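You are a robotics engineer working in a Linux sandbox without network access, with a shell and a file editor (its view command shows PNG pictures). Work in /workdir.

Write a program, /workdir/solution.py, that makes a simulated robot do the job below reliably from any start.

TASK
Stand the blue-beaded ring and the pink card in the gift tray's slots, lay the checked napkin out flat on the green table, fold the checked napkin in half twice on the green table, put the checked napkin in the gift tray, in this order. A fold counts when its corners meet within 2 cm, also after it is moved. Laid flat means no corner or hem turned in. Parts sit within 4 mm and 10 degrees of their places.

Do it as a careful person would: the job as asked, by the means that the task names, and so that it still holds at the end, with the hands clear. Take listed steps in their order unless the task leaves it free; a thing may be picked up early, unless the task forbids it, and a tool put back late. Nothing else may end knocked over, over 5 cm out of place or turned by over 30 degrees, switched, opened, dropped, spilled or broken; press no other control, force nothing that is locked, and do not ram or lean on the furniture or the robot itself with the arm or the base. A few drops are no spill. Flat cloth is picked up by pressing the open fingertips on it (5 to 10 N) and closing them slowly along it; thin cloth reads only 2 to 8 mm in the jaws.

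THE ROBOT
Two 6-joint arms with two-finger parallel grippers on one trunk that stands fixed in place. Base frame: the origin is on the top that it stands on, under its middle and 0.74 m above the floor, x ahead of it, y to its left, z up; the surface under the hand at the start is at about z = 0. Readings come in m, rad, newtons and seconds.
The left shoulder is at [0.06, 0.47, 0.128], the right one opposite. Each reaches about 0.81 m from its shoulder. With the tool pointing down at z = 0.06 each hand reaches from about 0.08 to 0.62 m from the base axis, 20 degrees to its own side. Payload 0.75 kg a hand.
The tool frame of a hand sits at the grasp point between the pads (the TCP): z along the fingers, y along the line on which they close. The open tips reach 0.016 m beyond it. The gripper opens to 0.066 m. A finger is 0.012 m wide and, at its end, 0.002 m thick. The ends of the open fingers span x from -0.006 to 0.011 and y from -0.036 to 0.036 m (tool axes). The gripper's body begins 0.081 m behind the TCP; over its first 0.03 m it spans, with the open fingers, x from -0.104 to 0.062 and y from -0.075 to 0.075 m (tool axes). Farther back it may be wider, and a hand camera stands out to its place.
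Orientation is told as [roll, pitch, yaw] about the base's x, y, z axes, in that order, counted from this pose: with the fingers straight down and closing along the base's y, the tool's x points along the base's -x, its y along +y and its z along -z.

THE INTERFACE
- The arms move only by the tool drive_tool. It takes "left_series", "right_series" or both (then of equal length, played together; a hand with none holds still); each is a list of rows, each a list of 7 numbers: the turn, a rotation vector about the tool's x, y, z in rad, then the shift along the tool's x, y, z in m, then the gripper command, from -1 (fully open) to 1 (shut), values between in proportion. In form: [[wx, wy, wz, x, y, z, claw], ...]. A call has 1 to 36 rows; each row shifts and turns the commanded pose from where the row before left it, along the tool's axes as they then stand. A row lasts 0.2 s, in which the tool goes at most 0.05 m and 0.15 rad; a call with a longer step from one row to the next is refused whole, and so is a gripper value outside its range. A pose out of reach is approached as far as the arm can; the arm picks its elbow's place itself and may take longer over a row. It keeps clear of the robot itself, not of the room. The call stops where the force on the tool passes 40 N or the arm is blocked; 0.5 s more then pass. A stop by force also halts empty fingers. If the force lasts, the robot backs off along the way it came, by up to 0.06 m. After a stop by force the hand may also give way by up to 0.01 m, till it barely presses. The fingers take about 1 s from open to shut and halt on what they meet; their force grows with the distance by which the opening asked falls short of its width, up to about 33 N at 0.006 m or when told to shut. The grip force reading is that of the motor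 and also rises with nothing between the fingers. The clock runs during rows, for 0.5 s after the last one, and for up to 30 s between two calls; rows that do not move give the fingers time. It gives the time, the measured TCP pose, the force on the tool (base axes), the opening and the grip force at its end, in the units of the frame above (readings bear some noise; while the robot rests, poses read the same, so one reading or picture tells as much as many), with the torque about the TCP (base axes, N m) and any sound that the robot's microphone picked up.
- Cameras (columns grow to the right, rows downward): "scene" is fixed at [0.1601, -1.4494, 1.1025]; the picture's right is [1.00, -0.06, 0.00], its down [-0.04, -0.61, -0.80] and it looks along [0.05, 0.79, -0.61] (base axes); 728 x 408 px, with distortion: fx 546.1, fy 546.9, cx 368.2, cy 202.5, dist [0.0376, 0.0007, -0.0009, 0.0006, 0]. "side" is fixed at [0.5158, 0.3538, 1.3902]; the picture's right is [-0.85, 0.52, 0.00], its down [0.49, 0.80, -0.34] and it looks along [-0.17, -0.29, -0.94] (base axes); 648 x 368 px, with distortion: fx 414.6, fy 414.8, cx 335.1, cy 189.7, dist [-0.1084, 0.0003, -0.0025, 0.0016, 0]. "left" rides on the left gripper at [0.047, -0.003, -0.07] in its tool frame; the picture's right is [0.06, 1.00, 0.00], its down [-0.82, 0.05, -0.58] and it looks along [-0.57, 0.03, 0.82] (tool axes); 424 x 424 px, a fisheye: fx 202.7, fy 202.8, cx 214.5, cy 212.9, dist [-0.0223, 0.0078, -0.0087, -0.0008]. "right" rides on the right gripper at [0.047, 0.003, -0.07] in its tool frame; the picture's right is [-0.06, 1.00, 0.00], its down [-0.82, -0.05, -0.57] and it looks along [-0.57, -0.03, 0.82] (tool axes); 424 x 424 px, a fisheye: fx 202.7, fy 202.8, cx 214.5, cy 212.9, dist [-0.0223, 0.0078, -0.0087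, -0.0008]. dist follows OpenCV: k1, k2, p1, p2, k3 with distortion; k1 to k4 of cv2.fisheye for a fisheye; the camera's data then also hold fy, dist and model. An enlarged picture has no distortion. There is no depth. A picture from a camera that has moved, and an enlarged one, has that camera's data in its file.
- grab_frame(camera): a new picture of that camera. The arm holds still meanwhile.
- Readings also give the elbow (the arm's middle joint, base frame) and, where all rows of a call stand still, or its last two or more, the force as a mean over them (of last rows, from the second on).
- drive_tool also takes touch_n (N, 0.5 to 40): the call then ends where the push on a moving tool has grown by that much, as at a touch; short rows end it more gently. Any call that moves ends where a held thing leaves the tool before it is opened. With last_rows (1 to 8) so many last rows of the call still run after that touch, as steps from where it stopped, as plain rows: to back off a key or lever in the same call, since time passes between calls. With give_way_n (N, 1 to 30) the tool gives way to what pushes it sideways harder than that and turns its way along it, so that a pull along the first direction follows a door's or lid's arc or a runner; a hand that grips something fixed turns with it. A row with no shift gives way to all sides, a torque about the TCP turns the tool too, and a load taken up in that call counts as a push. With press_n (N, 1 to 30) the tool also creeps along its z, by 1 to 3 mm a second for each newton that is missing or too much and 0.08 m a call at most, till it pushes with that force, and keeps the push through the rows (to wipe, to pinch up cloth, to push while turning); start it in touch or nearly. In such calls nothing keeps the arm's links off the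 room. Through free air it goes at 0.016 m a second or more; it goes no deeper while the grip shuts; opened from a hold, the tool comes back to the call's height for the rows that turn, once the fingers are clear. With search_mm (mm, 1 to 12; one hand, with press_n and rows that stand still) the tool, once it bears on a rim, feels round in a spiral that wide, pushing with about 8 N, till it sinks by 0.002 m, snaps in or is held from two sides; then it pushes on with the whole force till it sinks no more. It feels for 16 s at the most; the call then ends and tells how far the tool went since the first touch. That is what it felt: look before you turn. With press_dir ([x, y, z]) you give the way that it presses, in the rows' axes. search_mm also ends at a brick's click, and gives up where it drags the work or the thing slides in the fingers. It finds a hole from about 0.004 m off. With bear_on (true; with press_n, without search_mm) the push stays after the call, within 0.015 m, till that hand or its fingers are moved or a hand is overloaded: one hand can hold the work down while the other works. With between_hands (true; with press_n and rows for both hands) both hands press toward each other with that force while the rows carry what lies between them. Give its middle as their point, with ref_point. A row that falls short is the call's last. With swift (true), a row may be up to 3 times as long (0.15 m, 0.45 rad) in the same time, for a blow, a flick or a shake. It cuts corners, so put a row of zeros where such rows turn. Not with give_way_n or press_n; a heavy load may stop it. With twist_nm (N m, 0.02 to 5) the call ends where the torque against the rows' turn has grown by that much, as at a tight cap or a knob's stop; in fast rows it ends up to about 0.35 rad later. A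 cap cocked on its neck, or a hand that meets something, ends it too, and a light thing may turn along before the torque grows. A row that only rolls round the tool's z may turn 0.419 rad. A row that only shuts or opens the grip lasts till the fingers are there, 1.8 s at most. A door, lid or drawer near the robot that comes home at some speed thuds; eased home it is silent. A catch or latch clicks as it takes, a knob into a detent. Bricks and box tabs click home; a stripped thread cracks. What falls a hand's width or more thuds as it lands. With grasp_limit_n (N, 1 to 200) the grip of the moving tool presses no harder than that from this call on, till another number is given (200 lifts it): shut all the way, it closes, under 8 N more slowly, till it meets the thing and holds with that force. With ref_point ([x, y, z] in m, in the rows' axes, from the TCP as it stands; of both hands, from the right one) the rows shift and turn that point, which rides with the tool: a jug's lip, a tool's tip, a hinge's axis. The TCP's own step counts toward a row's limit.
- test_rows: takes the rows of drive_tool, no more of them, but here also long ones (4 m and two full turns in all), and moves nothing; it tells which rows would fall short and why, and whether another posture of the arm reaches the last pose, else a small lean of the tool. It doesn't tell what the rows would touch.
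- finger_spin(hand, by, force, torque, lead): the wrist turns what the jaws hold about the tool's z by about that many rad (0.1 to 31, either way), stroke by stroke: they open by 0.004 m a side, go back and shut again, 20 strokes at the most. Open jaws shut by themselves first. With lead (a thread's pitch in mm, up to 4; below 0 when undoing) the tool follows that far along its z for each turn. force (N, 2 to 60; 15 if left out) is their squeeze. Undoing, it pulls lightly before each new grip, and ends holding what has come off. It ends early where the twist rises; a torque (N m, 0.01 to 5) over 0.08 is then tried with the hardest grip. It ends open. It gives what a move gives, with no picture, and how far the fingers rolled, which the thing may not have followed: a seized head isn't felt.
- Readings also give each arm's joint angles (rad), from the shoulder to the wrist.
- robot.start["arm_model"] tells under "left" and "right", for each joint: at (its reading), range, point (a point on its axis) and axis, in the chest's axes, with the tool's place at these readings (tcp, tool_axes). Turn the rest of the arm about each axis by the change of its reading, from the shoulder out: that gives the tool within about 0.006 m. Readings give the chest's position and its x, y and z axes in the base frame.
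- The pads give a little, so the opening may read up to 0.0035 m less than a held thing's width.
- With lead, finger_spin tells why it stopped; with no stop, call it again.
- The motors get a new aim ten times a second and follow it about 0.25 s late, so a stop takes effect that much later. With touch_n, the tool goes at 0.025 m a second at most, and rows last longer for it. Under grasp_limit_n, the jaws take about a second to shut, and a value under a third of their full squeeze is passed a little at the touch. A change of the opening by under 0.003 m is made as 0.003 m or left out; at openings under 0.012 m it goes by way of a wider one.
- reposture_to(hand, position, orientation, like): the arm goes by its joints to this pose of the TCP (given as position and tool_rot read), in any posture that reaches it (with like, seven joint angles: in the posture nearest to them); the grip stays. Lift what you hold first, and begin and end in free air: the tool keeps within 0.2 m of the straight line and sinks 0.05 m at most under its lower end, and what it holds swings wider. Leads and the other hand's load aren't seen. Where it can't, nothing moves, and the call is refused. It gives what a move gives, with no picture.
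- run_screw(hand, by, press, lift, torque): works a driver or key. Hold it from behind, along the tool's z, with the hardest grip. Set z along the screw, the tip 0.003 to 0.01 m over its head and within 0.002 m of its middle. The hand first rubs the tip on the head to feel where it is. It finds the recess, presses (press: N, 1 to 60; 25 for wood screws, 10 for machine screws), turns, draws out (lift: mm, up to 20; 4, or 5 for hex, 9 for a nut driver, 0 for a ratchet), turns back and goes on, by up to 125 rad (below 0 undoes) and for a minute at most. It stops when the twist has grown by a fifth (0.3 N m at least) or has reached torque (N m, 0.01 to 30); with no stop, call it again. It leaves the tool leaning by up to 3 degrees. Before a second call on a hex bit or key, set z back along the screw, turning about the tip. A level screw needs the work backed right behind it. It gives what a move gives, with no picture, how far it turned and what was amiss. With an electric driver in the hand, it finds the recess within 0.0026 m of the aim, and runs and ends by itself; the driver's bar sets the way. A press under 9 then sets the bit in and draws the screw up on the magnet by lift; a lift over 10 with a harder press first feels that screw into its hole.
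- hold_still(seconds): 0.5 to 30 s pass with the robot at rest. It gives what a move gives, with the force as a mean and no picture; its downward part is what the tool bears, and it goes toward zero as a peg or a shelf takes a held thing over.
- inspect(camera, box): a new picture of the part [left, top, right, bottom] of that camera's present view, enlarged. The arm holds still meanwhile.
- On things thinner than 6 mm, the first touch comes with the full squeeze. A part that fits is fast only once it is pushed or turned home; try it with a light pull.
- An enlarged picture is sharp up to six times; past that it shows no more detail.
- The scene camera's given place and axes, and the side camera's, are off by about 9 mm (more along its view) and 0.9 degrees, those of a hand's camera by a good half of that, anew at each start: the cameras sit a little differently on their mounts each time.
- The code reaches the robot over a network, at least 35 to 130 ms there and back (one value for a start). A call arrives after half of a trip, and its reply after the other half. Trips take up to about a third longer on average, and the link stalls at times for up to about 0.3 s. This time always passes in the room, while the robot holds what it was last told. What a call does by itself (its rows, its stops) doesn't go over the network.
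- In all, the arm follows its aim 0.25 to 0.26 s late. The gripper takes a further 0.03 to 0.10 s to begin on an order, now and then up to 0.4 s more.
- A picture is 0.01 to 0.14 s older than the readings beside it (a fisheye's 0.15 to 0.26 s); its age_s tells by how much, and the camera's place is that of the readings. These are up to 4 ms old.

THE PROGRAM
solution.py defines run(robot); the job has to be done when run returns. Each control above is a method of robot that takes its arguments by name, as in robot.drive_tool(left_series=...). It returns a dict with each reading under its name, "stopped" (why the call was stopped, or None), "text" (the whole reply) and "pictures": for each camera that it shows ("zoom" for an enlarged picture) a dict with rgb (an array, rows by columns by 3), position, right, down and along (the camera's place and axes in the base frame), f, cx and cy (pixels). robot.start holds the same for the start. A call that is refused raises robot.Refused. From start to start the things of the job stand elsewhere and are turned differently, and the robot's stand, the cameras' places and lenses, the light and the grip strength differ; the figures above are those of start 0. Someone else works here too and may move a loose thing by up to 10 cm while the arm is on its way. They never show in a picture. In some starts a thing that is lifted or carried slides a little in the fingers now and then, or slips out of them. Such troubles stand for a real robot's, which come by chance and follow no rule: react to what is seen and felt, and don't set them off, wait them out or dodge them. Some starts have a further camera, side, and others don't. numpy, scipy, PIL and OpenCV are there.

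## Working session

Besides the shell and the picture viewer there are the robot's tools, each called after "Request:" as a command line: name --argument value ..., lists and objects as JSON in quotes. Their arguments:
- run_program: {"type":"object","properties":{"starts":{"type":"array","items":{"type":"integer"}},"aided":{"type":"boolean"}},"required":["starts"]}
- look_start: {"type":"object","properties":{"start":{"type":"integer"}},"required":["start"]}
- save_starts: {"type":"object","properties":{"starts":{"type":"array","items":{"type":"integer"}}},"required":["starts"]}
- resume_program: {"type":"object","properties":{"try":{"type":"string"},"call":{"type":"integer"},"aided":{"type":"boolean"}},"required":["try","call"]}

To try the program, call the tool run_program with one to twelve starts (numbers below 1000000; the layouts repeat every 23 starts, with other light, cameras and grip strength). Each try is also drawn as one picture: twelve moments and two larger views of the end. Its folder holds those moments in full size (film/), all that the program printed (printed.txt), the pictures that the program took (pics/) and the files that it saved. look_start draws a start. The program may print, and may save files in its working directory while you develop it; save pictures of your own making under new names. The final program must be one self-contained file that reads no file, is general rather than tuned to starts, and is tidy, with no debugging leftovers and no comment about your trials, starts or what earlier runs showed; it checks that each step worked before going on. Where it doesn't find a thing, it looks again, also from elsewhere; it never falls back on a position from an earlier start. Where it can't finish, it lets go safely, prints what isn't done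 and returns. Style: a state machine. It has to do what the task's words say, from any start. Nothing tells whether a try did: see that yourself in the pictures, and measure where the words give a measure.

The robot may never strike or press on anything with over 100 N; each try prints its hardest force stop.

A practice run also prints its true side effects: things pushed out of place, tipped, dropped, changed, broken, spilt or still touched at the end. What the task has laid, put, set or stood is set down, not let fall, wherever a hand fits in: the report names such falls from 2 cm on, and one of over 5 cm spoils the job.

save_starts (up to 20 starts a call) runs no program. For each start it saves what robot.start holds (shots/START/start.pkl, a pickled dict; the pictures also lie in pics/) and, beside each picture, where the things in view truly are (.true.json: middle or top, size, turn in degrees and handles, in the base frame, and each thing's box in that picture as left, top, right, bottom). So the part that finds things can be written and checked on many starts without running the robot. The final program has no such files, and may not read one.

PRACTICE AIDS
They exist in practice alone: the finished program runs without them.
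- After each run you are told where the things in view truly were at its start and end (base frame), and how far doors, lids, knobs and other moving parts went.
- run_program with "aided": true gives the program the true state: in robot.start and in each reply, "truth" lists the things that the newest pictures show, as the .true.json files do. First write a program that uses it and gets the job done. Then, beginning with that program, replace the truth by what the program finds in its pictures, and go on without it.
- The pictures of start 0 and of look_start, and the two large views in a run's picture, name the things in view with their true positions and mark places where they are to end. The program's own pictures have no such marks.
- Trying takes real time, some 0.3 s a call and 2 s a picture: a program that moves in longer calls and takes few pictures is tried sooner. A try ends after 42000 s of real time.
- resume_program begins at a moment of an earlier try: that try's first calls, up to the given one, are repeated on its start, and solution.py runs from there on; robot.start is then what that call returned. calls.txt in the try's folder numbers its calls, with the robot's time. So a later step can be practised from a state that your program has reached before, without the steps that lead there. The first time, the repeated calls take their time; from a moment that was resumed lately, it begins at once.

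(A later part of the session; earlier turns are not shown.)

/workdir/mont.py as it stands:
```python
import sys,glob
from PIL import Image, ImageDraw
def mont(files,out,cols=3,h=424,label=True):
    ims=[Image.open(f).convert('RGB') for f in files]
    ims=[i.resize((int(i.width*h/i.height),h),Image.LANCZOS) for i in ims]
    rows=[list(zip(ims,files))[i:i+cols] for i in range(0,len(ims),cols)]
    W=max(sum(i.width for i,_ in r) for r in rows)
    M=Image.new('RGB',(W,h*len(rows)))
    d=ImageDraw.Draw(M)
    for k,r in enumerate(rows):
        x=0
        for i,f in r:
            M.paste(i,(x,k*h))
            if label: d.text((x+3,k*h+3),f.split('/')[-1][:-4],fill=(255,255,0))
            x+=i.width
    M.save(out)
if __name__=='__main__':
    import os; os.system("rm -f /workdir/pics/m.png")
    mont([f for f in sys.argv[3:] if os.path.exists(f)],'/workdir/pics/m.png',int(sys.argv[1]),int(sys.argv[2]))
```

```bash
cd /workdir && cat src/e_body.py src/f_map.py
```

```text
from d_calib import *

# ---------------------------------------------------------------------------- motion

ROW_SHIFT, ROW_TURN, ROWS = 0.038, 0.125, 36    # longest row that is planned, and rows in a call
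CEILING = 0.075                                 # hands that travel keep above this
ARM_BASE = np.array([0.1, 0.08])                # radius and height of the room that an arm's base takes

Box = namedtuple("Box", "centre yaw size top")
Choice = namedtuple("Choice", "cost pose q")


def box_distance(box, points):
    local = (points - at_height(box.centre, 0)) @ rot(box.yaw * Z)
    return outside(np.abs(local) - [box.size[0] / 2, box.size[1] / 2, box.top])


class Room:
    """What the arms have to keep clear of. Walls may rise from the table's far and left edges."""

    def __init__(self, shoulders):
        self.shoulders = shoulders
        self.table = np.array([0.0, 0.72, 0.57, 0.07, 0.6])
        self.frames, self.homes = {}, {}    # of the loose things: where they are, and where they were first grasped
        self.boxes = {"mast": Box(-0.02 * X, 0.0, (0.09, 0.045), 1.0),
                      "mast's foot": Box(np.zeros(3), 0.0, (0.1, 0.1), 0.1)}

    def distance(self, points, skip=()):
        """How far points are from the walls and the things on the table."""
        gaps = [self.table[1 + k] - 0.005 - points @ heading(self.table[0] + k * np.pi / 2) for k in (0, 1)]
        gaps += [drum_distance(shoulder, ARM_BASE, points) for shoulder in self.shoulders]
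        return np.min(gaps + [box_distance(box, points) for name, box in self.boxes.items() if name not in skip], axis=0)

    def on_table(self, points):
        """How far points are inside the table's edges."""
        return np.min([self.table[1 + k] - points @ heading(self.table[0] + k * np.pi / 2) for k in range(4)], axis=0)

    def clearance(self, balls, floor=0.0, skip=()):
        """Least gap of an arm's balls to the room; its fingers may touch the table, but no raised floor."""
        centres, radii = balls
        above = (centres[:, 2] - radii - floor)[:None if floor else Arm.SOLID]
        return min((self.distance(centres, skip) - radii).min(), above.min())


def gap_between(balls, others):
    return (norm(balls[0][:, None] - others[0]) - balls[1][:, None] - others[1]).min()


class Body:
    """Moves both arms by poses that the hands truly are to have, and takes pictures."""

    def __init__(self, robot):
        self.robot = robot
        self.left, self.right = self.arms = [Arm(robot.start, name) for name in ("left", "right")]
        self.room = Room([arm.shoulder for arm in self.arms])
        self.greens = {}

    def other(self, arm):
        return self.right if arm is self.left else self.left

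    def note(self, reply):
        for arm in self.arms:
            arm.read(reply)
        return reply

    def synchronise(self, arm):
        """Make the arm's commanded pose known, by sending it to where it is."""
        p, R = arm.reading
        turn = Rotation.from_matrix(R @ DOWN).as_euler("xyz")
        arm.take_reading_as_command()
        self.note(self.robot.reposture_to(hand=arm.name, position=(p - R @ TIP).tolist(),
                                          orientation=turn.tolist(), like=np.insert(arm.q, 2, 0.0).tolist()))

    def clearance(self, postures, floor=0.0, skip=()):
        """Least gap of the arms at these joint angles to the room and to the other arm."""
        balls = {arm: arm.balls(postures.get(arm, arm.goal)) for arm in self.arms}
        gaps = [self.room.clearance(balls[arm], floor, skip) for arm in postures]
        return min(gaps if "arms" in skip else gaps + [gap_between(*balls.values()) - 0.01])

    def ranked(self, arm, poses, costs=None, skip=()):
        """Those poses that the arm has reach and room for, with their cost and joint angles, easiest first."""
        choices = []
        for pose, cost in zip(poses, np.zeros(len(poses)) if costs is None else costs):
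            q = arm.solve(pose)
            room = -1 if q is None else self.room.clearance(arm.balls(q), skip=skip)
            if room > 0.003:
                cost += (np.exp(-room / 0.015) + np.exp(-arm.margin(q) / 0.15) + 0.5 * (1 + pose.R[2, 2])
                         + 0.05 * norm(q - arm.goal) + 0.03 * q[5] ** 2)
                choices.append(Choice(cost, pose, q))
        return sorted(choices, key=lambda choice: choice.cost)

    def play(self, tracks, free=True, **options):
        """Run tracks, each a list of joint angles and openings; a short one waits at its end."""
        series = {arm: [] for arm in tracks}
        for i in range(max(len(track) for track in tracks.values())):
            steps = {arm: (arm.command, *arm.order(*track[min(i, len(track) - 1)])) for arm, track in tracks.items()}
            parts = max(rows_between(old, new, 0.047, 0.145) for old, new, _ in steps.values())
            for arm, (old, new, claw) in steps.items():
                poses = [blend(old, new, k / parts) for k in range(parts + 1)]
                series[arm] += [drive_row(a, b, claw) for a, b in zip(poses, poses[1:])]
        for first in range(0, max(map(len, series.values())), ROWS):
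            reply = self.note(self.robot.drive_tool(
                **{arm.name + "_series": rows[first:first + ROWS] for arm, rows in series.items()}, **options))
            if reply["stopped"] or "approached as far as" in reply["text"]:
                for arm in tracks:
                    arm.push = np.zeros(3)
                    arm.berth += 0.005 * ("the robot's body" in reply["text"])
                    self.synchronise(arm)
                why = reply["stopped"] or "a row fell short"
                raise Lost(why) if "left the tool" in why else Stopped(why)
        for arm in tracks if free else ():
            arm.learn()

    def plan(self, paths, starts, step=ROW_SHIFT, skip=()):
        """Joint angles, row by row, that take the hands in straight lines through equally long lists of poses."""
        corners = {arm: [arm.pose_at(starts[arm])] + list(path) for arm, path in paths.items()}
        least = min(0.0, self.clearance(starts, skip=skip) - 0.002)
        rows = [starts]
        for k in range(min(map(len, paths.values()))):
            count = max(rows_between(*corner[k:k + 2], step, ROW_TURN) for corner in corners.values())
            for t in np.arange(1, count + 1) / count:
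                poses = {arm: blend(*corner[k:k + 2], t) for arm, corner in corners.items()}
                rows.append({arm: arm.solve(pose, rows[-1][arm]) for arm, pose in poses.items()})
                if any(q is None for q in rows[-1].values()) or self.clearance(rows[-1], skip=skip) < least:
                    raise NoWay(f"no way through {[pose.p.round(2).tolist() for pose in poses.values()]}")
        return {arm: [row[arm] for row in rows[1:]] for arm in paths}

    def run(self, plans, widths=None, rest=0, **options):
        self.play({arm: [(q, (widths or {}).get(arm, arm.width)) for q in plan + plan[-1:] * rest]
                   for arm, plan in plans.items()}, **options)

    def follow(self, paths, step=ROW_SHIFT, skip=(), **options):
        self.run(self.plan(paths, {arm: arm.goal for arm in paths}, step, skip), **options)

    def move(self, poses, **options):
        self.follow({arm: [pose] for arm, pose in poses.items()}, **options)

    def swing(self, stops):
        """Joint angles, row by row, that pass through these postures with each joint at an even pace."""
        rows = []
        for a, b in zip(stops, stops[1:]):
            ways = [[arm.pose_at(q) for q in np.linspace(a[arm], b[arm], 7)] for arm in a]
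            pace = max(max(norm(v.p - u.p) / ROW_SHIFT, norm(rotvec(v.R @ u.R.T)) / ROW_TURN)
                       for way in ways for u, v in zip(way, way[1:]))
            count = max(1, int(np.ceil(6 * pace)))
            rows += [{arm: a[arm] + (b[arm] - a[arm]) * (i + 1) / count for arm in a} for i in range(count)]
        return rows

    def detours(self, starts, ends):
        """Lists of postures to pass through, the simplest first."""
        def raised(postures, by):
            found = {arm: arm.solve(arm.upright(pose.p + by * Z, yaw_of(pose.R)), q)
                     for arm, q in postures.items() for pose in [arm.pose_at(q)]}
            return {arm: postures[arm] if q is None else q for arm, q in found.items()}

        yield []
        for by in (0.06, 0.15):
            first, last = raised(starts, by), raised(ends, by)
            yield from ([first], [last], [first, last])
            for arm in starts if len(starts) > 1 else ():
                yield [first, {**first, arm: last[arm]}, last]
        aside = {arm: np.r_[arm.parked[:5], (starts[arm][5] + ends[arm][5]) / 2] for arm in starts}
        for arm in starts:
            yield [first, {**first, arm: aside[arm]}, {**last, arm: aside[arm]}, last]
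        yield [first, aside, last]
        rng = np.random.default_rng(0)
        for _ in range(60):
            via = {arm: (first[arm] + last[arm]) / 2 + rng.normal(0, 0.35, 6) * [1, 1, 1, 0.5, 1, 1] for arm in starts}
            if all(arm.margin(q) > 0 for arm, q in via.items()):
                yield from ([via], [first, via, last])

    def travel(self, postures, widths=None, rest=1, skip=()):
        """Take the arms to these joint angles by a way that is well clear of everything."""
        starts = {arm: arm.goal for arm in postures}
        at_start, at_end = (self.clearance(stop, CEILING, skip) - 0.003 for stop in (starts, postures))
        for vias in self.detours(starts, postures):
            rows = self.swing([starts, *vias, postures])
            if all(self.clearance(row, CEILING, skip) > min(0.02, at_start + 0.003 * i,
                                                            at_end + 0.003 * (len(rows) - 1 - i))
                   for i, row in enumerate(rows)):
                return self.run({arm: [row[arm] for row in rows] for arm in postures}, widths, rest)
        raise NoWay("no free way for the arms")

    def alone(self, arm, q):
        """Postures for this arm at q, with the other one out of the way."""
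        return {arm: q, self.other(arm): self.other(arm).parked}

    def settle(self, poses, tolerance=0.001, tries=3, skip=()):
        """Move in free air, and correct till the fingertips are within a tolerance."""
        for _ in range(tries):
            poses = {arm: pose for arm, pose in poses.items() if norm(arm.pose.p - pose.p) > tolerance}
            if poses:
                self.move(poses, rest=1, skip=skip)

    def bear_down(self, arms, force):
        """From just above, lower the fingertips till they sink no more, and press with this force."""
        for arm in arms:
            arm.push = -force * Z
        for _ in range(10):
            heights = {arm: arm.pose.p[2] for arm in arms}
            self.play({arm: [(arm.goal, arm.width)] * 2 for arm in arms}, free=False)
            arms = [arm for arm in arms if heights[arm] - arm.pose.p[2] > 0.0008]
            if not arms:
                return
            for arm in arms:
                sunk = shifted(arm.chain(arm.goal)[0], (arm.pose.p[2] - heights[arm]) * Z)
                arm.goal = arm.invert(sunk, arm.goal)[0]
        raise Trouble("the fingertips found nothing to bear on")

    def grip(self, widths, pace=None, **options):
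        """Set the openings; with a pace, by about so much in each row."""
        count = 1 if pace is None else max(1, int(max(abs(w - arm.width) for arm, w in widths.items()) / pace))
        self.play({arm: [(arm.goal + 0.0003 * ((count - 1 - i) % 2), arm.width + (w - arm.width) * (i + 1) / count)
                         for i in range(count)] for arm, w in widths.items()}, free=False, **options)

    def look(self, arm):
        data = self.robot.grab_frame(camera=arm.name)["pictures"][arm.name]
        return Picture(arm, data, self.greens.get(arm))

    def zoom(self, arm, point, radius):
        """An enlarged picture of a ball around a point."""
        view = View(self.robot.start["pictures"][arm.name], arm.camera_at(arm.q))
        half = view.focal[0] * min(np.arctan2(radius, norm(point - view.p)), 0.64)
        box = np.clip(view.project(point) + [[-half], [half]], 0, 2 * view.centre.min())
        data = self.robot.inspect(camera=arm.name, box=[int(v) for v in box.ravel()])["pictures"]["zoom"]
        return Picture(arm, data, self.greens.get(arm))


# Tips' x, y (toward the arm's own side) and z, the tool's yaw (inward) and lean, and the lean's bearing.
SURVEY = {"left": [(0.38, 0.33, 0.24, 0.3, 0.0, 0.3), (0.33, 0.34, 0.18, -0.9, 0.0, 0.0),
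                   (0.36, 0.25, 0.16, 0.9, -0.3, 0.9), (0.30, 0.22, 0.20, 2.3, -0.1, 0.9),
                   (0.24, 0.12, 0.17, 2.6, 0.2, 2.0), (0.33, 0.00, 0.20, 1.5, 0.35, 1.2),
                   (0.42, -0.08, 0.15, 1.3, 0.75, 1.0), (0.27, -0.12, 0.16, 1.0, 0.7, 1.2)],
          "right": [(0.36, 0.16, 0.22, 0.9, 0.3, 0.9), (0.27, 0.14, 0.17, 2.4, 0.0, 0.9),
                    (0.26, 0.36, 0.24, 0.0, -0.2, 0.5), (0.38, 0.30, 0.14, -0.7, 0.0, 0.0),
                    (0.31, 0.32, 0.17, 0.9, -0.35, 0.6), (0.45, 0.36, 0.19, 0.1, -0.1, 0.3),
                    (0.33, 0.42, 0.20, -1.4, 0.2, -0.8), (0.42, 0.42, 0.13, 2.0, 0.3, 1.5)]}


def survey(body, higher):
    """Pictures of the table from a round of postures, raised by so much."""
    pictures = []
    for stop in zip(*(SURVEY[arm.name] for arm in body.arms)):
        postures = {}
        for arm, (x, y, z, yaw, lean, toward) in zip(body.arms, stop):
            postures[arm] = arm.solve(Pose(np.array([x, arm.side * y, z + higher]),
                                           attitude(-arm.side * yaw, lean, -arm.side * toward)))
        body.travel(postures, widths=dict.fromkeys(body.arms, OPEN))
        pictures += [body.look(arm) for arm in body.arms]
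    return pictures
from f_things import *

# ---------------------------------------------------------------------------- the napkin, seen from above

SIDE = 0.34                 # of the napkin
BITE = 0.046                # the jaws' opening for a pinch

Corner = namedtuple("Corner", "index p outward angle true")
Grip = namedtuple("Grip", "p across")       # where to pinch, and the bearing along which the jaws close
Hem = namedtuple("Hem", "merit grips")


def checks(image, mask):
    """For each cell a number whose angle is four times that of the checks, and whose size is up to one."""
    def blur(values, width, order=0):
        return ndimage.gaussian_filter(values.astype(np.float32), width, order)

    image = (image - blur(image * mask, 5) / np.maximum(blur(mask, 5), 1e-3)) * mask
    saddle = blur(image, 2, (0, 2)) - blur(image, 2, (2, 0)) + 2j * blur(image, 2, (1, 1))
    return mask * saddle ** 2 / np.maximum(blur(np.abs(saddle) ** 2, 4), 1e-4)


def fit_line(points):
    """A point on the line through these points, and its direction from the first toward the last."""
    direction = np.linalg.svd(points - points.mean(0), full_matrices=False)[2][0]
    return points.mean(0), direction * np.sign(direction @ (points[-1] - points[0]))


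def crossing(first, second):
    (a, u), (b, v) = first, second
    return a + u * np.cross(b - a, v)[2] / np.cross(u, v)[2]


class TopView:
    """The napkin as several pictures show it, laid onto a grid at the height of a level."""

    CELL = 0.002

    def __init__(self, pictures, room, level=0.002, centre=(0.37, 0.02), size=(0.8, 1.25)):
        self.origin = at_height(np.asarray(centre[:2]) - np.asarray(size) / 2, level)
        points = self.points(np.moveaxis(np.indices((np.array(size) / self.CELL).astype(int))[::-1], 0, -1))
        total, cloth, weave = (np.zeros(points.shape[:2], kind) for kind in (float, float, complex))
        bed = box_distance(room.boxes["bed"], points) < 0.005
        self.rgb = np.zeros(points.shape)  # dev
        for picture in pictures:
            view = picture.view()
            pixels = view.project(points)
            blue, red = sample(picture.blue, pixels), sample(picture.red, pixels)
            free = in_sight(picture, points) & (sample(picture.light, pixels) > 0.25)
            weight = np.minimum(ndimage.distance_transform_edt(free) / 10, 1) ** 2
            weight *= (view.p[2] / norm(points - view.p)) ** 4 / norm(points - view.p) ** 2
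            share = np.clip((red + 0.5 * blue) / 0.195, 0, 1) * (blue > red)
            share[bed] = ndimage.binary_closing(blue - red > 0.25, np.ones((9, 9)))[bed]
            total += weight
            cloth += weight * share
            weave += weight * checks(blue - red, ndimage.binary_erosion(free & (share > 0.5)))
            self.rgb += weight[..., None] * np.stack([sample(picture.rgb[..., k], pixels) for k in range(3)], -1)  # dev
        seen = total > 0.02
        total = np.maximum(total, 1e-9)
        self.rgb /= total[..., None]  # dev
        self.share, self.weave = cloth / total, weave / total
        self.bare = ndimage.binary_dilation(seen & (self.share < 0.5), iterations=3) * 1.0
        cloth = ndimage.binary_opening(seen & (room.distance(points, ["bed"]) > 0) & (self.share >= 0.5))
        found = blobs(ndimage.binary_fill_holes(cloth), 500)
        if not found:
            raise Unseen("the napkin is not in view")
        self.mask = max(found, key=lambda blob: np.abs(self.weave[blob]).sum())
        self.depth = (ndimage.distance_transform_edt(self.mask) - 0.5) * self.CELL
        self.cloth = self.points(pixels_of(self.mask))
        self.area, self.middle = len(self.cloth) * self.CELL ** 2, self.cloth.mean(0)
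        self.outline = self.trace()

    def points(self, cells):
        return self.origin + self.CELL * np.concatenate([cells[..., ::-1], 0 * cells[..., :1]], -1)

    def cells(self, points):
        return (np.asarray(points) - self.origin)[..., 1::-1] / self.CELL

    def trace(self):
        """Points round the napkin, a cell apart and counter-clockwise."""
        fine = cv2.resize(ndimage.gaussian_filter(self.mask.astype(np.float32), 0.7), None, fx=3, fy=3) > 0.5
        contour = max(cv2.findContours(fine.astype(np.uint8), cv2.RETR_EXTERNAL, cv2.CHAIN_APPROX_NONE)[0], key=len)
        points = ndimage.gaussian_filter1d(self.points((contour[:, 0] - 1) / 3), 2, axis=0, mode="wrap")
        along = np.r_[0, np.cumsum(norm(np.diff(points, axis=0)))]
        return np.array([np.interp(np.arange(0, along[-1], self.CELL), along, c) for c in points.T]).T

    def at(self, index):
        return self.outline[np.asarray(index) % len(self.outline)]

    def grain(self, point, radius=0.018):
        """Bearing of the checks round a point, up to quarter turns, and how plain it is."""
        weave = self.weave[self.mask][norm(self.cloth - point) < radius]
        return -np.angle(weave.sum()) / 4, abs(weave.sum()) / max(np.abs(weave).sum(), 1e-9)

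    def corners(self, span=13):
        """The outline's convex corners; true ones are square, with both sides along the checks."""
        index = np.arange(len(self.outline))
        back, on = (unit(self.at(index + k * span) - self.at(index + k * 2)) for k in (-1, 1))
        turn = np.arctan2(np.cross(-back, on)[:, 2], (-back * on).sum(1))
        corners = []
        for i in np.flatnonzero((turn > 0.5) & (turn == ndimage.maximum_filter1d(turn, span, mode="wrap"))):
            sides = [fit_line(self.at(i + k * np.arange(3, span + 1))) for k in (-1, 1)]
            p, inward = crossing(*sides), unit(sides[0][1] + sides[1][1])
            p = p if norm(p - self.at(i)) < 0.008 else self.at(i)
            angle = np.arccos(np.clip(sides[0][1] @ sides[1][1], -1, 1))
            grain, plain = self.grain(p + 0.025 * inward)
            askew = abs(wrap(bearing(inward) + np.pi / 4 - grain, np.pi / 2))
            square = np.exp(-((angle - 1.52) / 0.35) ** 2 - (askew / 0.3) ** 2) * min(1, 0.4 + plain)
            pointed = 0.6 * np.clip((1.3 - angle) / 0.3, 0, 1)
            if sample(self.bare, self.cells(self.at(i + np.arange(-span, span + 1)))).min() > 0.5:
                corners.append(Corner(i, p, -inward, angle, max(square, pointed)))
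        return corners

    def has_room(self, grip):
        """Whether both open fingertips would stand on the cloth."""
        tips = [grip.p + a * BITE / 2 * heading(grip.across) + b * 0.006 * heading(grip.across + np.pi / 2)
                for a in (1, -1) for b in (1, -1)]
        return sample(self.depth, self.cells(tips)).min() > 0.003

    def grip_across(self, indices):
        """The first grip across the outline, at one of these places, that has room."""
        for i in indices:
            inward = np.cross(Z, fit_line(self.at(i + np.arange(-4, 13) * np.sign(indices[-1] - indices[0])))[1])
            inward *= np.sign(indices[-1] - indices[0])
            grip = Grip(self.at(i) + (BITE / 2 + 0.008) * inward, bearing(inward))
            if self.has_room(grip):
                return grip
        return None

    def straight_run(self, corner, sense, corners):
        """The places of the outline from a corner on, for as long as it runs about straight."""
        run = corner.index + sense * np.arange(int(1.06 * SIDE / self.CELL))
        for end in range(20, len(run)):
            points = self.at(run[:end]) - corner.p
            if np.abs(np.cross(unit(points[-1]), points)[:, 2]).max() > 0.008 + 0.04 * norm(points[-1]):
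                break
        last = [(k, other) for other in corners for k in range(max(20, end - 20), min(end + 5, len(run)))
                if (run[k] - other.index) % len(self.outline) == 0]
        return (run[:last[0][0] + 1], last[0][1].true) if last else (run[:end - 8], 0.0)

    def hems(self):
        """Straight stretches of the outline to spread the napkin by, the likeliest whole hems first."""
        corners, hems = self.corners(), []
        for corner, sense in itertools.product(corners, (1, -1)):
            run, true = self.straight_run(corner, sense, corners)
            grips = [self.grip_across(ends[4:len(run) // 2]) for ends in (run, run[::-1])]
            if None in grips or norm(grips[0].p - grips[1].p) < 0.1:
                continue
            a, b = self.at(run[[0, -1]])
            inward = sense * np.cross(Z, unit(b - a))
            grains = [self.grain(p + 0.014 * inward, 0.015)[0] for p in self.at(run[6:-6:8])]
            along = np.mean(np.abs(wrap(np.array(grains) - bearing(b - a), np.pi / 2)) < 0.3)
            short = sum(max(abs((grip.p - end) @ unit(b - a)) - 0.016, 0) for grip, end in zip(grips, (a, b)))
            hems.append(Hem(norm(b - a) / SIDE * (0.4 + along) + 0.5 * (corner.true + true) - 6 * short, grips))
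        return sorted(hems, key=lambda hem: -hem.merit)

    def quad(self):
        """The four corners of straight sides fitted to the outline, and how far it strays from them."""
        corners = np.c_[cv2.boxPoints(cv2.minAreaRect(self.outline[:, :2].astype(np.float32))), [self.origin[2]] * 4]
        for _ in range(3):
            along = unit(np.roll(corners, -1, 0) - corners)
            off = np.abs(np.cross(along, self.outline[:, None] - corners)[..., 2])
            inner = norm(self.outline[:, None] - corners).min(1) > 0.012
            points = [self.outline[inner & (off.argmin(1) == k)] for k in range(4)]
            if min(map(len, points)) < 10:
                return corners, 1.0
            sides = [fit_line(side) for side in points]
            corners = np.array([crossing(sides[k - 1], sides[k]) for k in range(4)])
        return corners, max(off.min(1).max(), 0.7 * norm(self.outline[:, None] - corners).min(0).max())
```

```bash
cd /workdir && cat dev/lab.py dev/exp.py dev/job.py dev/aided.py dev/harness.py dev/sum.py dev/build.py
```

```text
"""dev: single cloth experiments from resumed moments"""
from exp import *
def old(robot,path):
    d,b,q=resume(robot,path)
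    for a in b.arms: a.cargo=None; a.berth=0.008
    b.room.shoulders=[a.shoulder for a in b.arms]; b.room.frames={}; b.room.homes={}
    b.room.boxes['bed']=b.room.boxes.pop('gift tray')
    return d,b,q
def corners(d,cam='scene'):
    r=d.inspect(camera=cam,box=[200,60,520,340]) if cam=='scene' else d.inspect(camera=cam,box=[150,150,270,270])
    return np.array(d.truth['checked napkin']['own_corners'])
def mm(p): return str((np.asarray(p)*1e3).round().astype(int))
def lens(d,pairs):
    C=corners(d); return ' '.join('%.0f(z%.0f)'%(1e3*norm((C[i]-C[j])[:2]),1e3*max(C[i,2],C[j,2])) for i,j in pairs)
def down(b,poses,bite,force):
    b.travel({a:a.solve(hovering(a,poses[a],0.05)) if a in poses else a.parked for a in b.arms},widths=dict.fromkeys(poses,bite))
    b.move({a:shifted(p,0.01*Z) for a,p in poses.items()},step=0.025,rest=1,skip=['bed'])
    b.move(poses,step=0.008,rest=1,free=False,skip=['bed']); b.bear_down(list(poses),force)
def rise(b,arms,by,step=0.004):
    for a in arms: a.push=np.zeros(3)
    b.move({a:shifted(a.aim,by*Z) for a in arms},step=step,free=False,skip=['bed'])
def two_layers(d,b,arm,x,y,across,bite,force,pairs,pace=0.006,shut=0.0,restore=True):
    pose=pinch_choices(b,arm,Grip(np.array([x,y,0]),across),[0])[0].pose
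    s='x%.3f y%.3f bite %.3f F %d shut %.4f: '%(x,y,bite,force,shut)+lens(d,pairs)
    down(b,{arm:pose},bite,force); s+=' at '+mm(arm.pose.p)+' f%.0f'%arm.force[2]
    b.grip({arm:shut},pace=pace); s+=' | shut %.4f '%arm.gap+lens(d,pairs)
    rise(b,[arm],0.018); s+=' | %.4f'%arm.gap; rise(b,[arm],0.045,0.02); s+=' up %.4f '%arm.gap+lens(d,pairs)
    print(s)
    if restore:
        b.move({arm:shifted(pose,0.002*Z)},step=0.015,rest=1,free=False); b.bear_down([arm],5); b.grip({arm:OPEN},pace=0.01); rise(b,[arm],0.04,0.02)
def shot(d,tag,pic): keep(d,tag,pic)
def runno():
    import re; return int(re.search(r'runs/(\d+)_',os.getcwd()).group(1))
def close_look(d,b,arm,c,out,tag,r=0.05):
    eye=b.ranked(arm,[Pose(at_height(c+0.0*out,0.05),attitude(y,l)) for y in np.arange(-3,3,0.4) for l in(0,0.3,0.6)])[0]
    b.travel(b.alone(arm,eye.q),widths={arm:OPEN}); keep(d,tag,b.zoom(arm,c-0.02*out,r))
def slide(b,arm,by,step=0.008): b.move({arm:shifted(arm.aim,by)},step=step,free=False,skip=['bed'])
"""dev: capped runs with the truth deciding what is flat or folded"""
from job import *
import g_cloth, f_map
def true_folds(d):
    t=d.truth['checked napkin']; C=np.array(t['own_corners']); D=np.sort(norm(C[:,None]-C),1)
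    if D.max()<0.0205: return 2
    if D[:,1].max()<0.02 and D[:,2].min()>0.3: return 1
    if D[:,1].min()>0.329 and t['lies_open']>=0.96: return 0
    return None
def sides(d):
    t=d.truth['checked napkin']; C=np.array(t['own_corners']); c=C.mean(0); o=np.argsort(np.arctan2(*(C-c)[:,1::-1].T))
    return ' '.join('%d:%s'%(i,(C[i]*1e3).round().astype(int)) for i in o)
def gated(d,job,cap,gate=True,films=True):
    own=g_cloth.folds_of; log0=HOOK[0]
    def log(tag,*a):
        if tag=='napkin':
            log0(tag,a[0],(own(a[0]),true_folds(d)))
            if d.truth['checked napkin']['lies_open']>0.8: print('     ',sides(d))
            return
        if tag=='centre': print(f' {d.n} centre',*[np.round(x,4) if not isinstance(x,Arm) else '' for x in a]); return
        if tag=='taut':
            log0(tag,*a)
            if films: film(d,'taut',('scene',),[0.42,0,0.2],0.27); print('     hang',sides(d),'back',a[2].back)
            return
        if tag=='laid':
            if films: film(d,'laid',('scene',),[0.38,0,0.03],0.24); print(f' {d.n} laid',ntr(d)[1],sides(d))
            return
        log0(tag,*a)
    HOOK[0]=log
    if gate: i_job.folds_of=lambda top: true_folds(d)
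    i_job.STATES['inspect_napkin']=State(job.visits['inspect_napkin']+cap,'inspect_napkin')
    i_job.STATES['flatten']=State(job.visits['flatten']+cap-1,'inspect_napkin')
def batch(variants,cap):
    def go(robot):
        v=variants[startno()]; V.update(v); d=begin(robot); print('variant',v)
        job=Job(d); d.body=job.body; hook(d,job); gated(d,job,cap)
        finish=job.finish; job.finish=lambda:None; job.__dict__.pop('finish'); Job.finish,fin=(lambda s:None),Job.finish
        job.run()
        if job.visits['inspect_napkin']==0:
            print('RIGID FAILED',job.done); job.recover(Trouble('x'),False); job.room.boxes.pop('napkin',None); job.run('inspect_napkin')
        fin(job); report(d)
    return guarded(go)
"""dev wrapper: the job with logging against the truth"""
from aided import *
import i_job
from i_job import *
NAMES={'cornered ring':'blue-beaded ring','ring':'blue-beaded ring','fallen ring':'blue-beaded ring','card':'pink card','stand':'card stand','block':'ring block','full stand':'card stand'}
def tr(d,n):
    t=d.truth.get(NAMES[n]); return '%s %s y%.0f t%.0f'%(n,(np.array(t['centre'])*1e3).round().astype(int),t['yaw'],t['tilt']) if t else ''
def ntr(d):
    t=d.truth.get('checked napkin')
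    if not t or 'own_corners' not in t: return None,''
    C=np.array(t['own_corners']); D=norm(C[:,None]-C)*1e3
    s='open %.2f top %.0f'%(t['lies_open'],t['top_z']*1e3)
    if D.max()<60: s+=' worst %.0f '%D.max()+' '.join(str((c*1e3).round().astype(int)) for c in C[np.argsort(-C[:,2])])
    elif np.sort(D,1)[:,1].max()<50: s+=' pairs %.0f %.0f '%(np.sort(D,1)[:,1].min(),np.sort(D,1)[:,1].max())+' '.join(str((c*1e3).round().astype(int)) for c in C[np.lexsort((-C[:,2],C[:,1]>C[:,1].mean()))])
    return C,s
def hook(d,job,verbose=1):
    b=job.body; cur=['ring']; store=[]; os.makedirs('v',exist_ok=True); last={}
    def dump(name,obj):
        b.robot=None; pickle.dump(obj,open(name,'wb')); b.robot=d
    def peek():
        if d.truth: d.inspect(camera='right',box=[150,150,270,270])
    import g_cloth
    if not hasattr(g_cloth,'ov0'): g_cloth.ov0=g_cloth.overview
    def ov(body,c):
        last['pics']=g_cloth.ov0(body,c); return last['pics']
    g_cloth.overview=ov
    def log(tag,*a):
        if tag=='state':
            print(f'{d.n} t{d.t:.0f} == {a[0]}')
            if a[0]!='inspect_napkin': dump(f'c{d.n:03d}.pkl',(d.n,d.start,d.truth,job,a[0]))
        elif tag=='trouble':
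            import traceback; print('   at','<'.join(f'{f.name}:{f.lineno}' for f in traceback.extract_tb(a[0].__traceback__)[:0:-1]))
        elif tag=='fit':
            p,name,f,q,f0=a; cv2.imwrite(f'v/{d.n:03d}_{name.replace(" ","")}_{p.arm.name}.png',fitpic(p)[...,::-1])
            if name in NAMES: cur[0]=name
            dump(f'v/{d.n:03d}_fit.pkl',(b,name,p.arm.name,p.data,p.q,p.width,f0,f,dict(d.truth)))
            print(f' {d.n} fit {p.arm.name[0]} {name} {told(f,f0)} q{q:.2f}', '|',tr(d,cur[0]))
        elif tag=='gripped': print(f' {d.n} gripped {a[0].gap} lean {np.degrees(np.arccos(min(1,-a[0].pose.R[2,2]))):.0f}')
        elif tag in('at','down'): print(f' {d.n} {tag}',told(a[1]))
        elif tag=='slot': peek(); print(f' {d.n} {a[1]}',told(a[2]),a[0].force.round(),'|',tr(d,cur[0]))
        elif tag=='any ring': print(f' {d.n} any ring',told(a[0]),round(a[1],2),'|',tr(d,'ring'))
        elif tag=='napkin':
            tv=a[0]; C,s=ntr(d); q,dev=tv.quad(); last['tv']=tv; last['C']=C; last['f']=f'v/{d.n:03d}_top.png'
            print(f' {d.n} NAP area {tv.area:.4f} dev {dev*1e3:.0f} sides',(norm(np.roll(q,-1,0)-q)*1e3).round().astype(int),'folds',a[1],'|',s)
            cv2.imwrite(last['f'],draw(tv,C)); dump(f'v/{d.n:03d}_top.pkl',(b,[(p.arm.name,p.data,p.q,p.width) for p in last['pics']],C))
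        elif tag in('hem','trail'):
            pts=[g.p for g in a[0].grips] if tag=='hem' else [p.p for p in a[0].values()]
            print(f' {d.n} {tag}',round(a[0].merit,2) if tag=='hem' else [x.name for x in a[0]],*[(p[:2]*1e3).round().astype(int) for p in pts])
            cv2.imwrite(last['f'],draw(last['tv'],last['C'],pts))
        elif tag=='press': last['press']=[((x.pose.p-P.p)*1e3).round(1).tolist() for x,P in a[0].items()]
        elif tag=='shut': last['shut']=[x.gap for x in a[0]]
        elif tag=='lifted': print(f' {d.n} pinch',last['press'],last['shut'],[x.gap for x in a[0]])
        elif tag=='taut': print(f' {d.n} span {a[0]:.3f} -> {a[1]:.3f}',[x.gap for x in b.arms])
        elif tag=='laid':
            if job.folds>0: peek(); print(f' {d.n} laid',ntr(d)[1])
        elif tag in('calibrated','tray'): print(' ',tag,*a)
    HOOK[0]=log
def report(d): print('END',int(d.t),'calls',d.n,*[tr(d,n) for n in('ring','card','stand','block')],ntr(d)[1])
def whole(robot):
    d=begin(robot); job=Job(d); d.body=job.body; hook(d,job); job.run(); report(d)
def go_on(robot,path,state=None):
    d=begin(robot); d.n,d.start,T,job,st=pickle.load(open(path,'rb')); d.truth={**T,**d.truth}; d.body=job.body; job.body.robot=d
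    hook(d,job); return d,job,state or st
from harness import *
from e_body import *
def room_from_truth(b,d):
    for k in ('blue-beaded ring','pink card','ring block','card stand','gift tray'):
        t=d.truth.get(k)
        if t: b.room.boxes[k]=Box(np.array(t['centre']),np.radians(t['yaw']),t['size'][:2],t['foot_top_z'][1])
def boot(robot):
    d=begin(robot); b=d.body=Body(d)
    fake=type(robot).__name__=='Fake'
    if fake: robot.body=b; sys.stdout=sys.__stdout__
    for a in b.arms: b.synchronise(a)
    pics=survey(b)
    if fake:
        t=d.truth['green table_top']['top']; table=np.array([0,0.745,t[1]+0.62,0.08,0.62-t[1]]); tray=np.r_[d.truth['gift tray']['centre'][:2],0]; m=0
    else:
        tray=guess_tray(pics); table,tray,m=calibrate(b.arms,pics,tray)
    for a in b.arms: b.greens[a]=np.median([p.green for p in pics if p.arm is a],0)
    b.room.table=table; room_from_truth(b,d)
    print(table,tray,m)
    return d,b,pics,tray
def nap(d,tag=''):
    t=d.truth['checked napkin']; print(tag,'t',d.t,'call',d.n,'real',round(time.time()-d.t0),t.get('own_corners'),t.get('lies_open'),t.get('top_z'))
    return np.array(t['own_corners']),np.array(t['centre'])
from g_cloth import *
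def draw(tv,truth=None,marks=(),crop=0.27):
    im=np.clip(tv.rgb*[140,160,125],0,255).astype(np.uint8)[...,::-1]; im=cv2.resize(im,None,fx=2,fy=2)
    u=lambda p: tuple(int(round(v)) for v in tv.cells(p)*2+0.5)
    if tv.area:
        o=tv.outline
        for p in o[::2]: cv2.circle(im,u(p),0,(0,255,255),-1)
        for c in tv.corners():
            col=(0,0,255) if c.true>0.45 else (0,0,0); cv2.line(im,u(c.p),u(c.p+0.02*c.outward),col,2)
            cv2.putText(im,str(int(np.degrees(c.angle))),u(c.p+0.025*c.outward),0,0.4,col,1)
        for k,h in enumerate(tv.hems()[:3]):
            col=[(0,128,255),(0,200,0),(200,200,0)][k]
            for g in h.grips: cv2.line(im,u(g.p-BITE/2*heading(g.across)),u(g.p+BITE/2*heading(g.across)),col,2 if k==0 else 1)
            cv2.putText(im,'%.2f'%h.merit,u((h.grips[0].p+h.grips[1].p)/2),0,0.55,(0,0,0),2); cv2.line(im,u(h.grips[0].p),u(h.grips[1].p),col,1)
        mid=u((o.min(0)+o.max(0))/2)
    else: mid=(im.shape[1]//2,im.shape[0]//2)
    for i,p in enumerate([] if truth is None else truth): cv2.circle(im,u(p),5,(255,0,255),1); cv2.putText(im,str(i),u(p),0,0.45,(255,0,255),1)
    for p in marks: cv2.drawMarker(im,u(p),(0,140,255),0,12,2)
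    h=int(crop*1000); return cv2.getRectSubPix(im,(2*h,2*h),mid)[::-1,::-1].copy() if 0 else cv2.getRectSubPix(im,(2*h,2*h),mid)

def logged(d,b,tag,pics,marks=(),**k):
    tv=TopView(pics,b.room,**k); C,c=nap(d,tag) if 'own_corners' in d.truth['checked napkin'] else (None,None)
    os.makedirs('v',exist_ok=True); cv2.imwrite(f'v/{d.n:03d}_{tag}_top.png',draw(tv,C,marks))
    b.robot=None; pickle.dump((b,[(p.arm.name,p.data,p.q,p.width) for p in pics],C),open(f'v/{d.n:03d}_{tag}.pkl','wb')); b.robot=d
    return tv
def load_view(f):
    b,P,C=pickle.load(open(f,'rb')); pics=[]
    for name,data,q,w in P:
        a=getattr(b,name); a.q=q; a.gap=w; pics.append(Picture(a,data,b.greens[a]))
    return b,pics,C
def guarded(go):
    def run(robot):
        try: go(robot)
        except Exception:
            import traceback; e=sys.exc_info(); print('FAIL',repr(e[1])[:200],'<'.join(f'{f.name}:{f.lineno}' for f in traceback.extract_tb(e[2])[:0:-1]))
    return run
def startno():
    import re; m=re.search(r'start(\d+)',os.getcwd()); return int(m.group(1)) if m else 0

def shots(d,b,tray):
    """close pictures of ring, card and slots"""
    L,R=b.arms; out=[]
    ring,card=(d.truth[k] for k in('blue-beaded ring','pink card'))
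    navy=at_height(tray,0.035)+0.1225*heading(tray[2])+0.0575*heading(tray[2]+np.pi/2); pink=navy-0.115*heading(tray[2]+np.pi/2)
    for t,turn,slot,ryaw in((ring,0,navy,0),(ring,np.pi/2,navy,1.5),(card,np.pi/2,pink,0),(card,0,pink,1.5)):
        p=at_height(t['centre'],0.125); yaw=np.radians(t['yaw'])+turn
        cl=b.ranked(L,[L.upright(p,yaw+h) for h in(0,np.pi)]); cr=b.ranked(R,[R.upright(slot+0.06*Z,ryaw)])
        if not cl: continue
        b.travel({L:cl[0].q,R:cr[0].q})
        for a,q,r in((L,np.array(t['centre']),0.07),(R,slot,0.065)):
            z=b.zoom(a,q,r); out.append((a.name,t['name'],z.data,z.q,z.width)); keep(d,'shot',z)
    b.robot=None; pickle.dump((b,out,d.truth,tray),open('shots.pkl','wb')); b.robot=d

def fitpic(p,frame=None,size=300):
    im=p.data['rgb'].copy(); e,m=refine.last
    for u,k in zip(e.pixels,m): cv2.circle(im,tuple(np.round(u).astype(int).tolist()),2,(0,255,0) if abs(k)<0.0007 else (255,0,0),-1)
    return im
def told(f,g=None):
    if g is not None: f=compose(inverse(g),f)
    return '%s %s'%((f.p*1e3).round(1),np.degrees(rotvec(f.R)).round(1))
import sys,os,time,pickle,glob
sys.path.insert(0,'/workdir/src')
import numpy as np
np.set_printoptions(precision=4,suppress=True,linewidth=200)
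class Dev:
    """logs calls; keeps the newest truth"""
    def __init__(s,robot,base=0):
        s._r=robot; s.start=robot.start; s.Refused=robot.Refused; s.n=base; s.truth={}; s.body=None; s.moves=[]; s.t=robot.start.get('t',0); s.t0=time.time()
        s._truth(robot.start)
    def _truth(s,r):
        for t in r.get('truth') or []: s.truth[t['name']+('_top' if 'top' in t else '')]=t
    def __getattr__(s,name):
        f=getattr(s._r,name)
        def call(**k):
            r=f(**k); s.n+=1; s._truth(r); s.t=r.get('t',s.t)
            if 'text' in r and name not in('grab_frame','inspect'):
                std=('t','position','tool_rot','force','moment','grip_width','gripper_force','joint angles','elbow','chest position','chest axes','mean force','stops so far','hardest press of base, trunk or arm so far')
                ex=[l for l in r['text'].split('\n') if l and l.split(':')[0].replace('left_','').replace('right_','') not in std and 'joints allow' not in l]
                if ex: print('   !!',s.n,ex)
            return r
        return call
    def save(s,name,obj):
        b=s.body; b.robot=None
        pickle.dump((s.n,s.start,s.truth,b,obj),open(name+'.pkl','wb')); b.robot=s
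        print('CHECKPOINT',name,'call',s.n,'t',s.t,'real',round(time.time()-s.t0))
def begin(robot):
    sys.stdout=open('out.txt','w',buffering=1)
    return Dev(robot)
def resume(robot,path):
    d=begin(robot); d.n,d.start,T,d.body,obj=pickle.load(open(path,'rb')); d.truth={**T,**d.truth}; d.body.robot=d
    return d,d.body,obj
def film(d,tag,cams=('side','scene'),at=None,half=0.25):
    import cv2
    from cam import Cam
    for c in cams:
        if c not in d.start['pictures']: continue
        C=Cam(d.start['pictures'][c]); at=np.array([0.35,0.05,0.1] if at is None else at); u=C.proj(at); h=C.f[0]*half/np.linalg.norm(at-C.p); H,W=C.rgb.shape[:2]
        box=[int(max(0,u[0]-h*1.2)),int(max(0,u[1]-h)),int(min(W,u[0]+h*1.2)),int(min(H,u[1]+h))]
        im=d.inspect(camera=c,box=box)['pictures']['zoom']['rgb']
        os.makedirs('v',exist_ok=True); cv2.imwrite(f'v/{d.n:03d}_{tag}_{c}.png',im[...,::-1])
def keep(d,tag,pic):
    import cv2
    os.makedirs('v',exist_ok=True); cv2.imwrite(f'v/{d.n:03d}_{tag}_{pic.arm.name}.png',pic.data['rgb'][...,::-1])
import sys,re,glob
for f in sorted(glob.glob('/workdir/runs/%s_start*/out.txt'%sys.argv[1]),key=lambda f:int(re.search(r'start(\d+)',f).group(1))):
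    s=re.search(r'start(\d+)',f).group(1)
    if sys.argv[2:] and s not in sys.argv[2:]: continue
    out=[]; last=None; rep=0
    for l in open(f):
        l=l.strip(); m=None
        if l.startswith('variant'): out.append(l[8:])
        elif m:=re.match(r'(\d+) NAP area (\S+) dev (\d+) sides \[(.*?)\] folds (.*?) \| open (\S+) top (\d+)(?: (pairs \d+ \d+|worst \d+))?',l):
            o=float(m[6]); sd=sorted(map(int,m[4].split()))
            out.append('\n   %s:%d%%'%(m[1],o*100)+(' d%s s%d-%d t%s'%(m[3],sd[0],sd[-1],m[7]) if o>0.85 or m[8] else '')+(' '+m[8] if m[8] else '')+('' if m[5] in('(None, None)','None') else ' F'+m[5].replace(' ','')))
        elif m:=re.match(r'\d+ hem (\S+)',l): out.append('H'+m[1])
        elif re.match(r'\d+ trail',l): out.append('T')
        elif m:=re.match(r'\d+ span 0\.(\d+) -> 0\.(\d+)',l): out.append(m[1]+'>'+m[2])
        elif re.match(r'[a-z_ ]+: ',l) or l.startswith(('FAIL','RIGID','Not done','All done')):
            l=l.replace('; the commanded pose is now the measured one','')[:70]
            if l!=last: out.append('['+l+']')
            last=l
    print('##',s,' '.join(out).replace(' \n   ',' | '))
"""concatenate src into a single file"""
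import re,sys
order='a_head b_arm c_picture d_calib e_body f_things f_map g_cloth h_parts i_job'.split()
out=[]
for name in order:
    lines=open(f'/workdir/src/{name}.py').read().split('\n'); skip=None; kept=[]
    for l in lines:
        ind=len(l)-len(l.lstrip())
        if skip is not None:
            if l.strip()=='' or ind>skip: continue
            skip=None
        if re.match(r'from [a-z]_\w+ import \*',l) or l.strip().startswith('LOG('): continue
        if l.rstrip().endswith('# dev'):
            if l.strip().startswith('def '): skip=ind
            continue
        kept.append(l.rstrip())
    out.append('\n'.join(kept).strip('\n'))
text='\n\n\n'.join(out)+'\n'
text=re.sub(r'\n{4,}','\n\n\n',text)
assert 'LOG' not in text and '# dev' not in text
compile(text,'solution.py','exec')
open(sys.argv[1] if len(sys.argv)>1 else '/workdir/solution.py','w').write(text)
print(len(text.split('\n')),'lines')
```

Request:
resume_program --try "012_start6" --call 124 --aided true

```text
start 6: the program ran to its end; ended at 229 s after 41 calls; force stops 0; side effects: none; picture: runs/056_start6/film.png
truly, at the start (base frame, m): blue-beaded ring middle [0.127, 0.292, 0.038], turned 159.0 degrees; pink card middle [0.236, 0.428, 0.038], turned -68.0 degrees; checked napkin middle [0.408, 0.293, 0.024], its own corners [[0.302, 0.297, 0.009], [0.389, 0.221, 0.001], [0.391, 0.221, 0.019], [0.433, 0.418, 0.003]], 19% lying open; green table top [0.33, 0.005, 0.0], turned -90.0 degrees; gift tray top [0.305, -0.33, 0.005], turned -90.0 degrees; card stand middle [0.237, 0.429, 0.013], turned -68.0 degrees; ring block middle [0.21, 0.275, 0.015], turned -90.0 degrees; gift tray middle [0.33, -0.33, 0.016], turned -90.0 degrees
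truly, at the end (base frame, m): blue-beaded ring middle [0.127, 0.292, 0.038], turned 159.0 degrees; pink card middle [0.236, 0.428, 0.038], turned -68.0 degrees; checked napkin middle [0.271, -0.001, 0.002], its own corners [[0.353, 0.155, 0.005], [0.355, 0.163, 0.002], [0.349, -0.169, 0.001], [0.35, -0.165, 0.001]], 49% lying open; green table top [0.33, 0.005, 0.0], turned -90.0 degrees; gift tray top [0.305, -0.33, 0.005], turned -90.0 degrees; ring block middle [0.21, 0.275, 0.015], turned -90.0 degrees; gift tray middle [0.33, -0.33, 0.016], turned -90.0 degrees; card stand middle [0.237, 0.429, 0.013], turned -68.0 degrees
```

```bash
cd /workdir && cat runs/056_start6/out.txt; ls runs/056_start6/v; python mont.py 4 330 $(ls runs/056_start6/v/*.png)
```

```text
ridge l [339  96   7] gap 0.0376 top [360 143  11] low [358 153   6] | r [ 340 -103    6] gap 0.0442 top [ 358 -159    3] low [ 352 -160    1] |
off l [366  97  16] gap 0.0377 top [360 152   7] low [359 160   4] | r [ 366 -103   17] gap 0.0467 top [ 358 -167    1] low [ 353 -168    1] |
before l [360  79   9] gap 0.0374 top [360 152   7] low [359 161   4] | r [361 -88   8] gap 0.0355 top [ 359 -165    1] low [ 353 -168    1] |
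in l [341  79   9] gap 0.0377 top [352 152   4] low [354 159   1] | r [342 -88   8] gap 0.0357 top [ 349 -165    1] low [ 349 -168    1] |
shut l [340  97   8] gap 0.0000 top [353 153   3] low [355 160   1] | r [ 340 -105    6] gap 0.0000 top [ 350 -164    1] low [ 348 -168    1] |
up l [340  97  87] gap 0.0000 top [353 155   5] low [355 163   2] | r [ 341 -105   86] gap 0.0000 top [ 350 -165    1] low [ 349 -169    1] |
138_ridge_left.png
139_ridge_right.png
143_off_left.png
144_off_right.png
151_before_left.png
152_before_right.png
155_in_left.png
156_in_right.png
159_shut_left.png
160_shut_right.png
164_up_left.png
165_up_right.png
```

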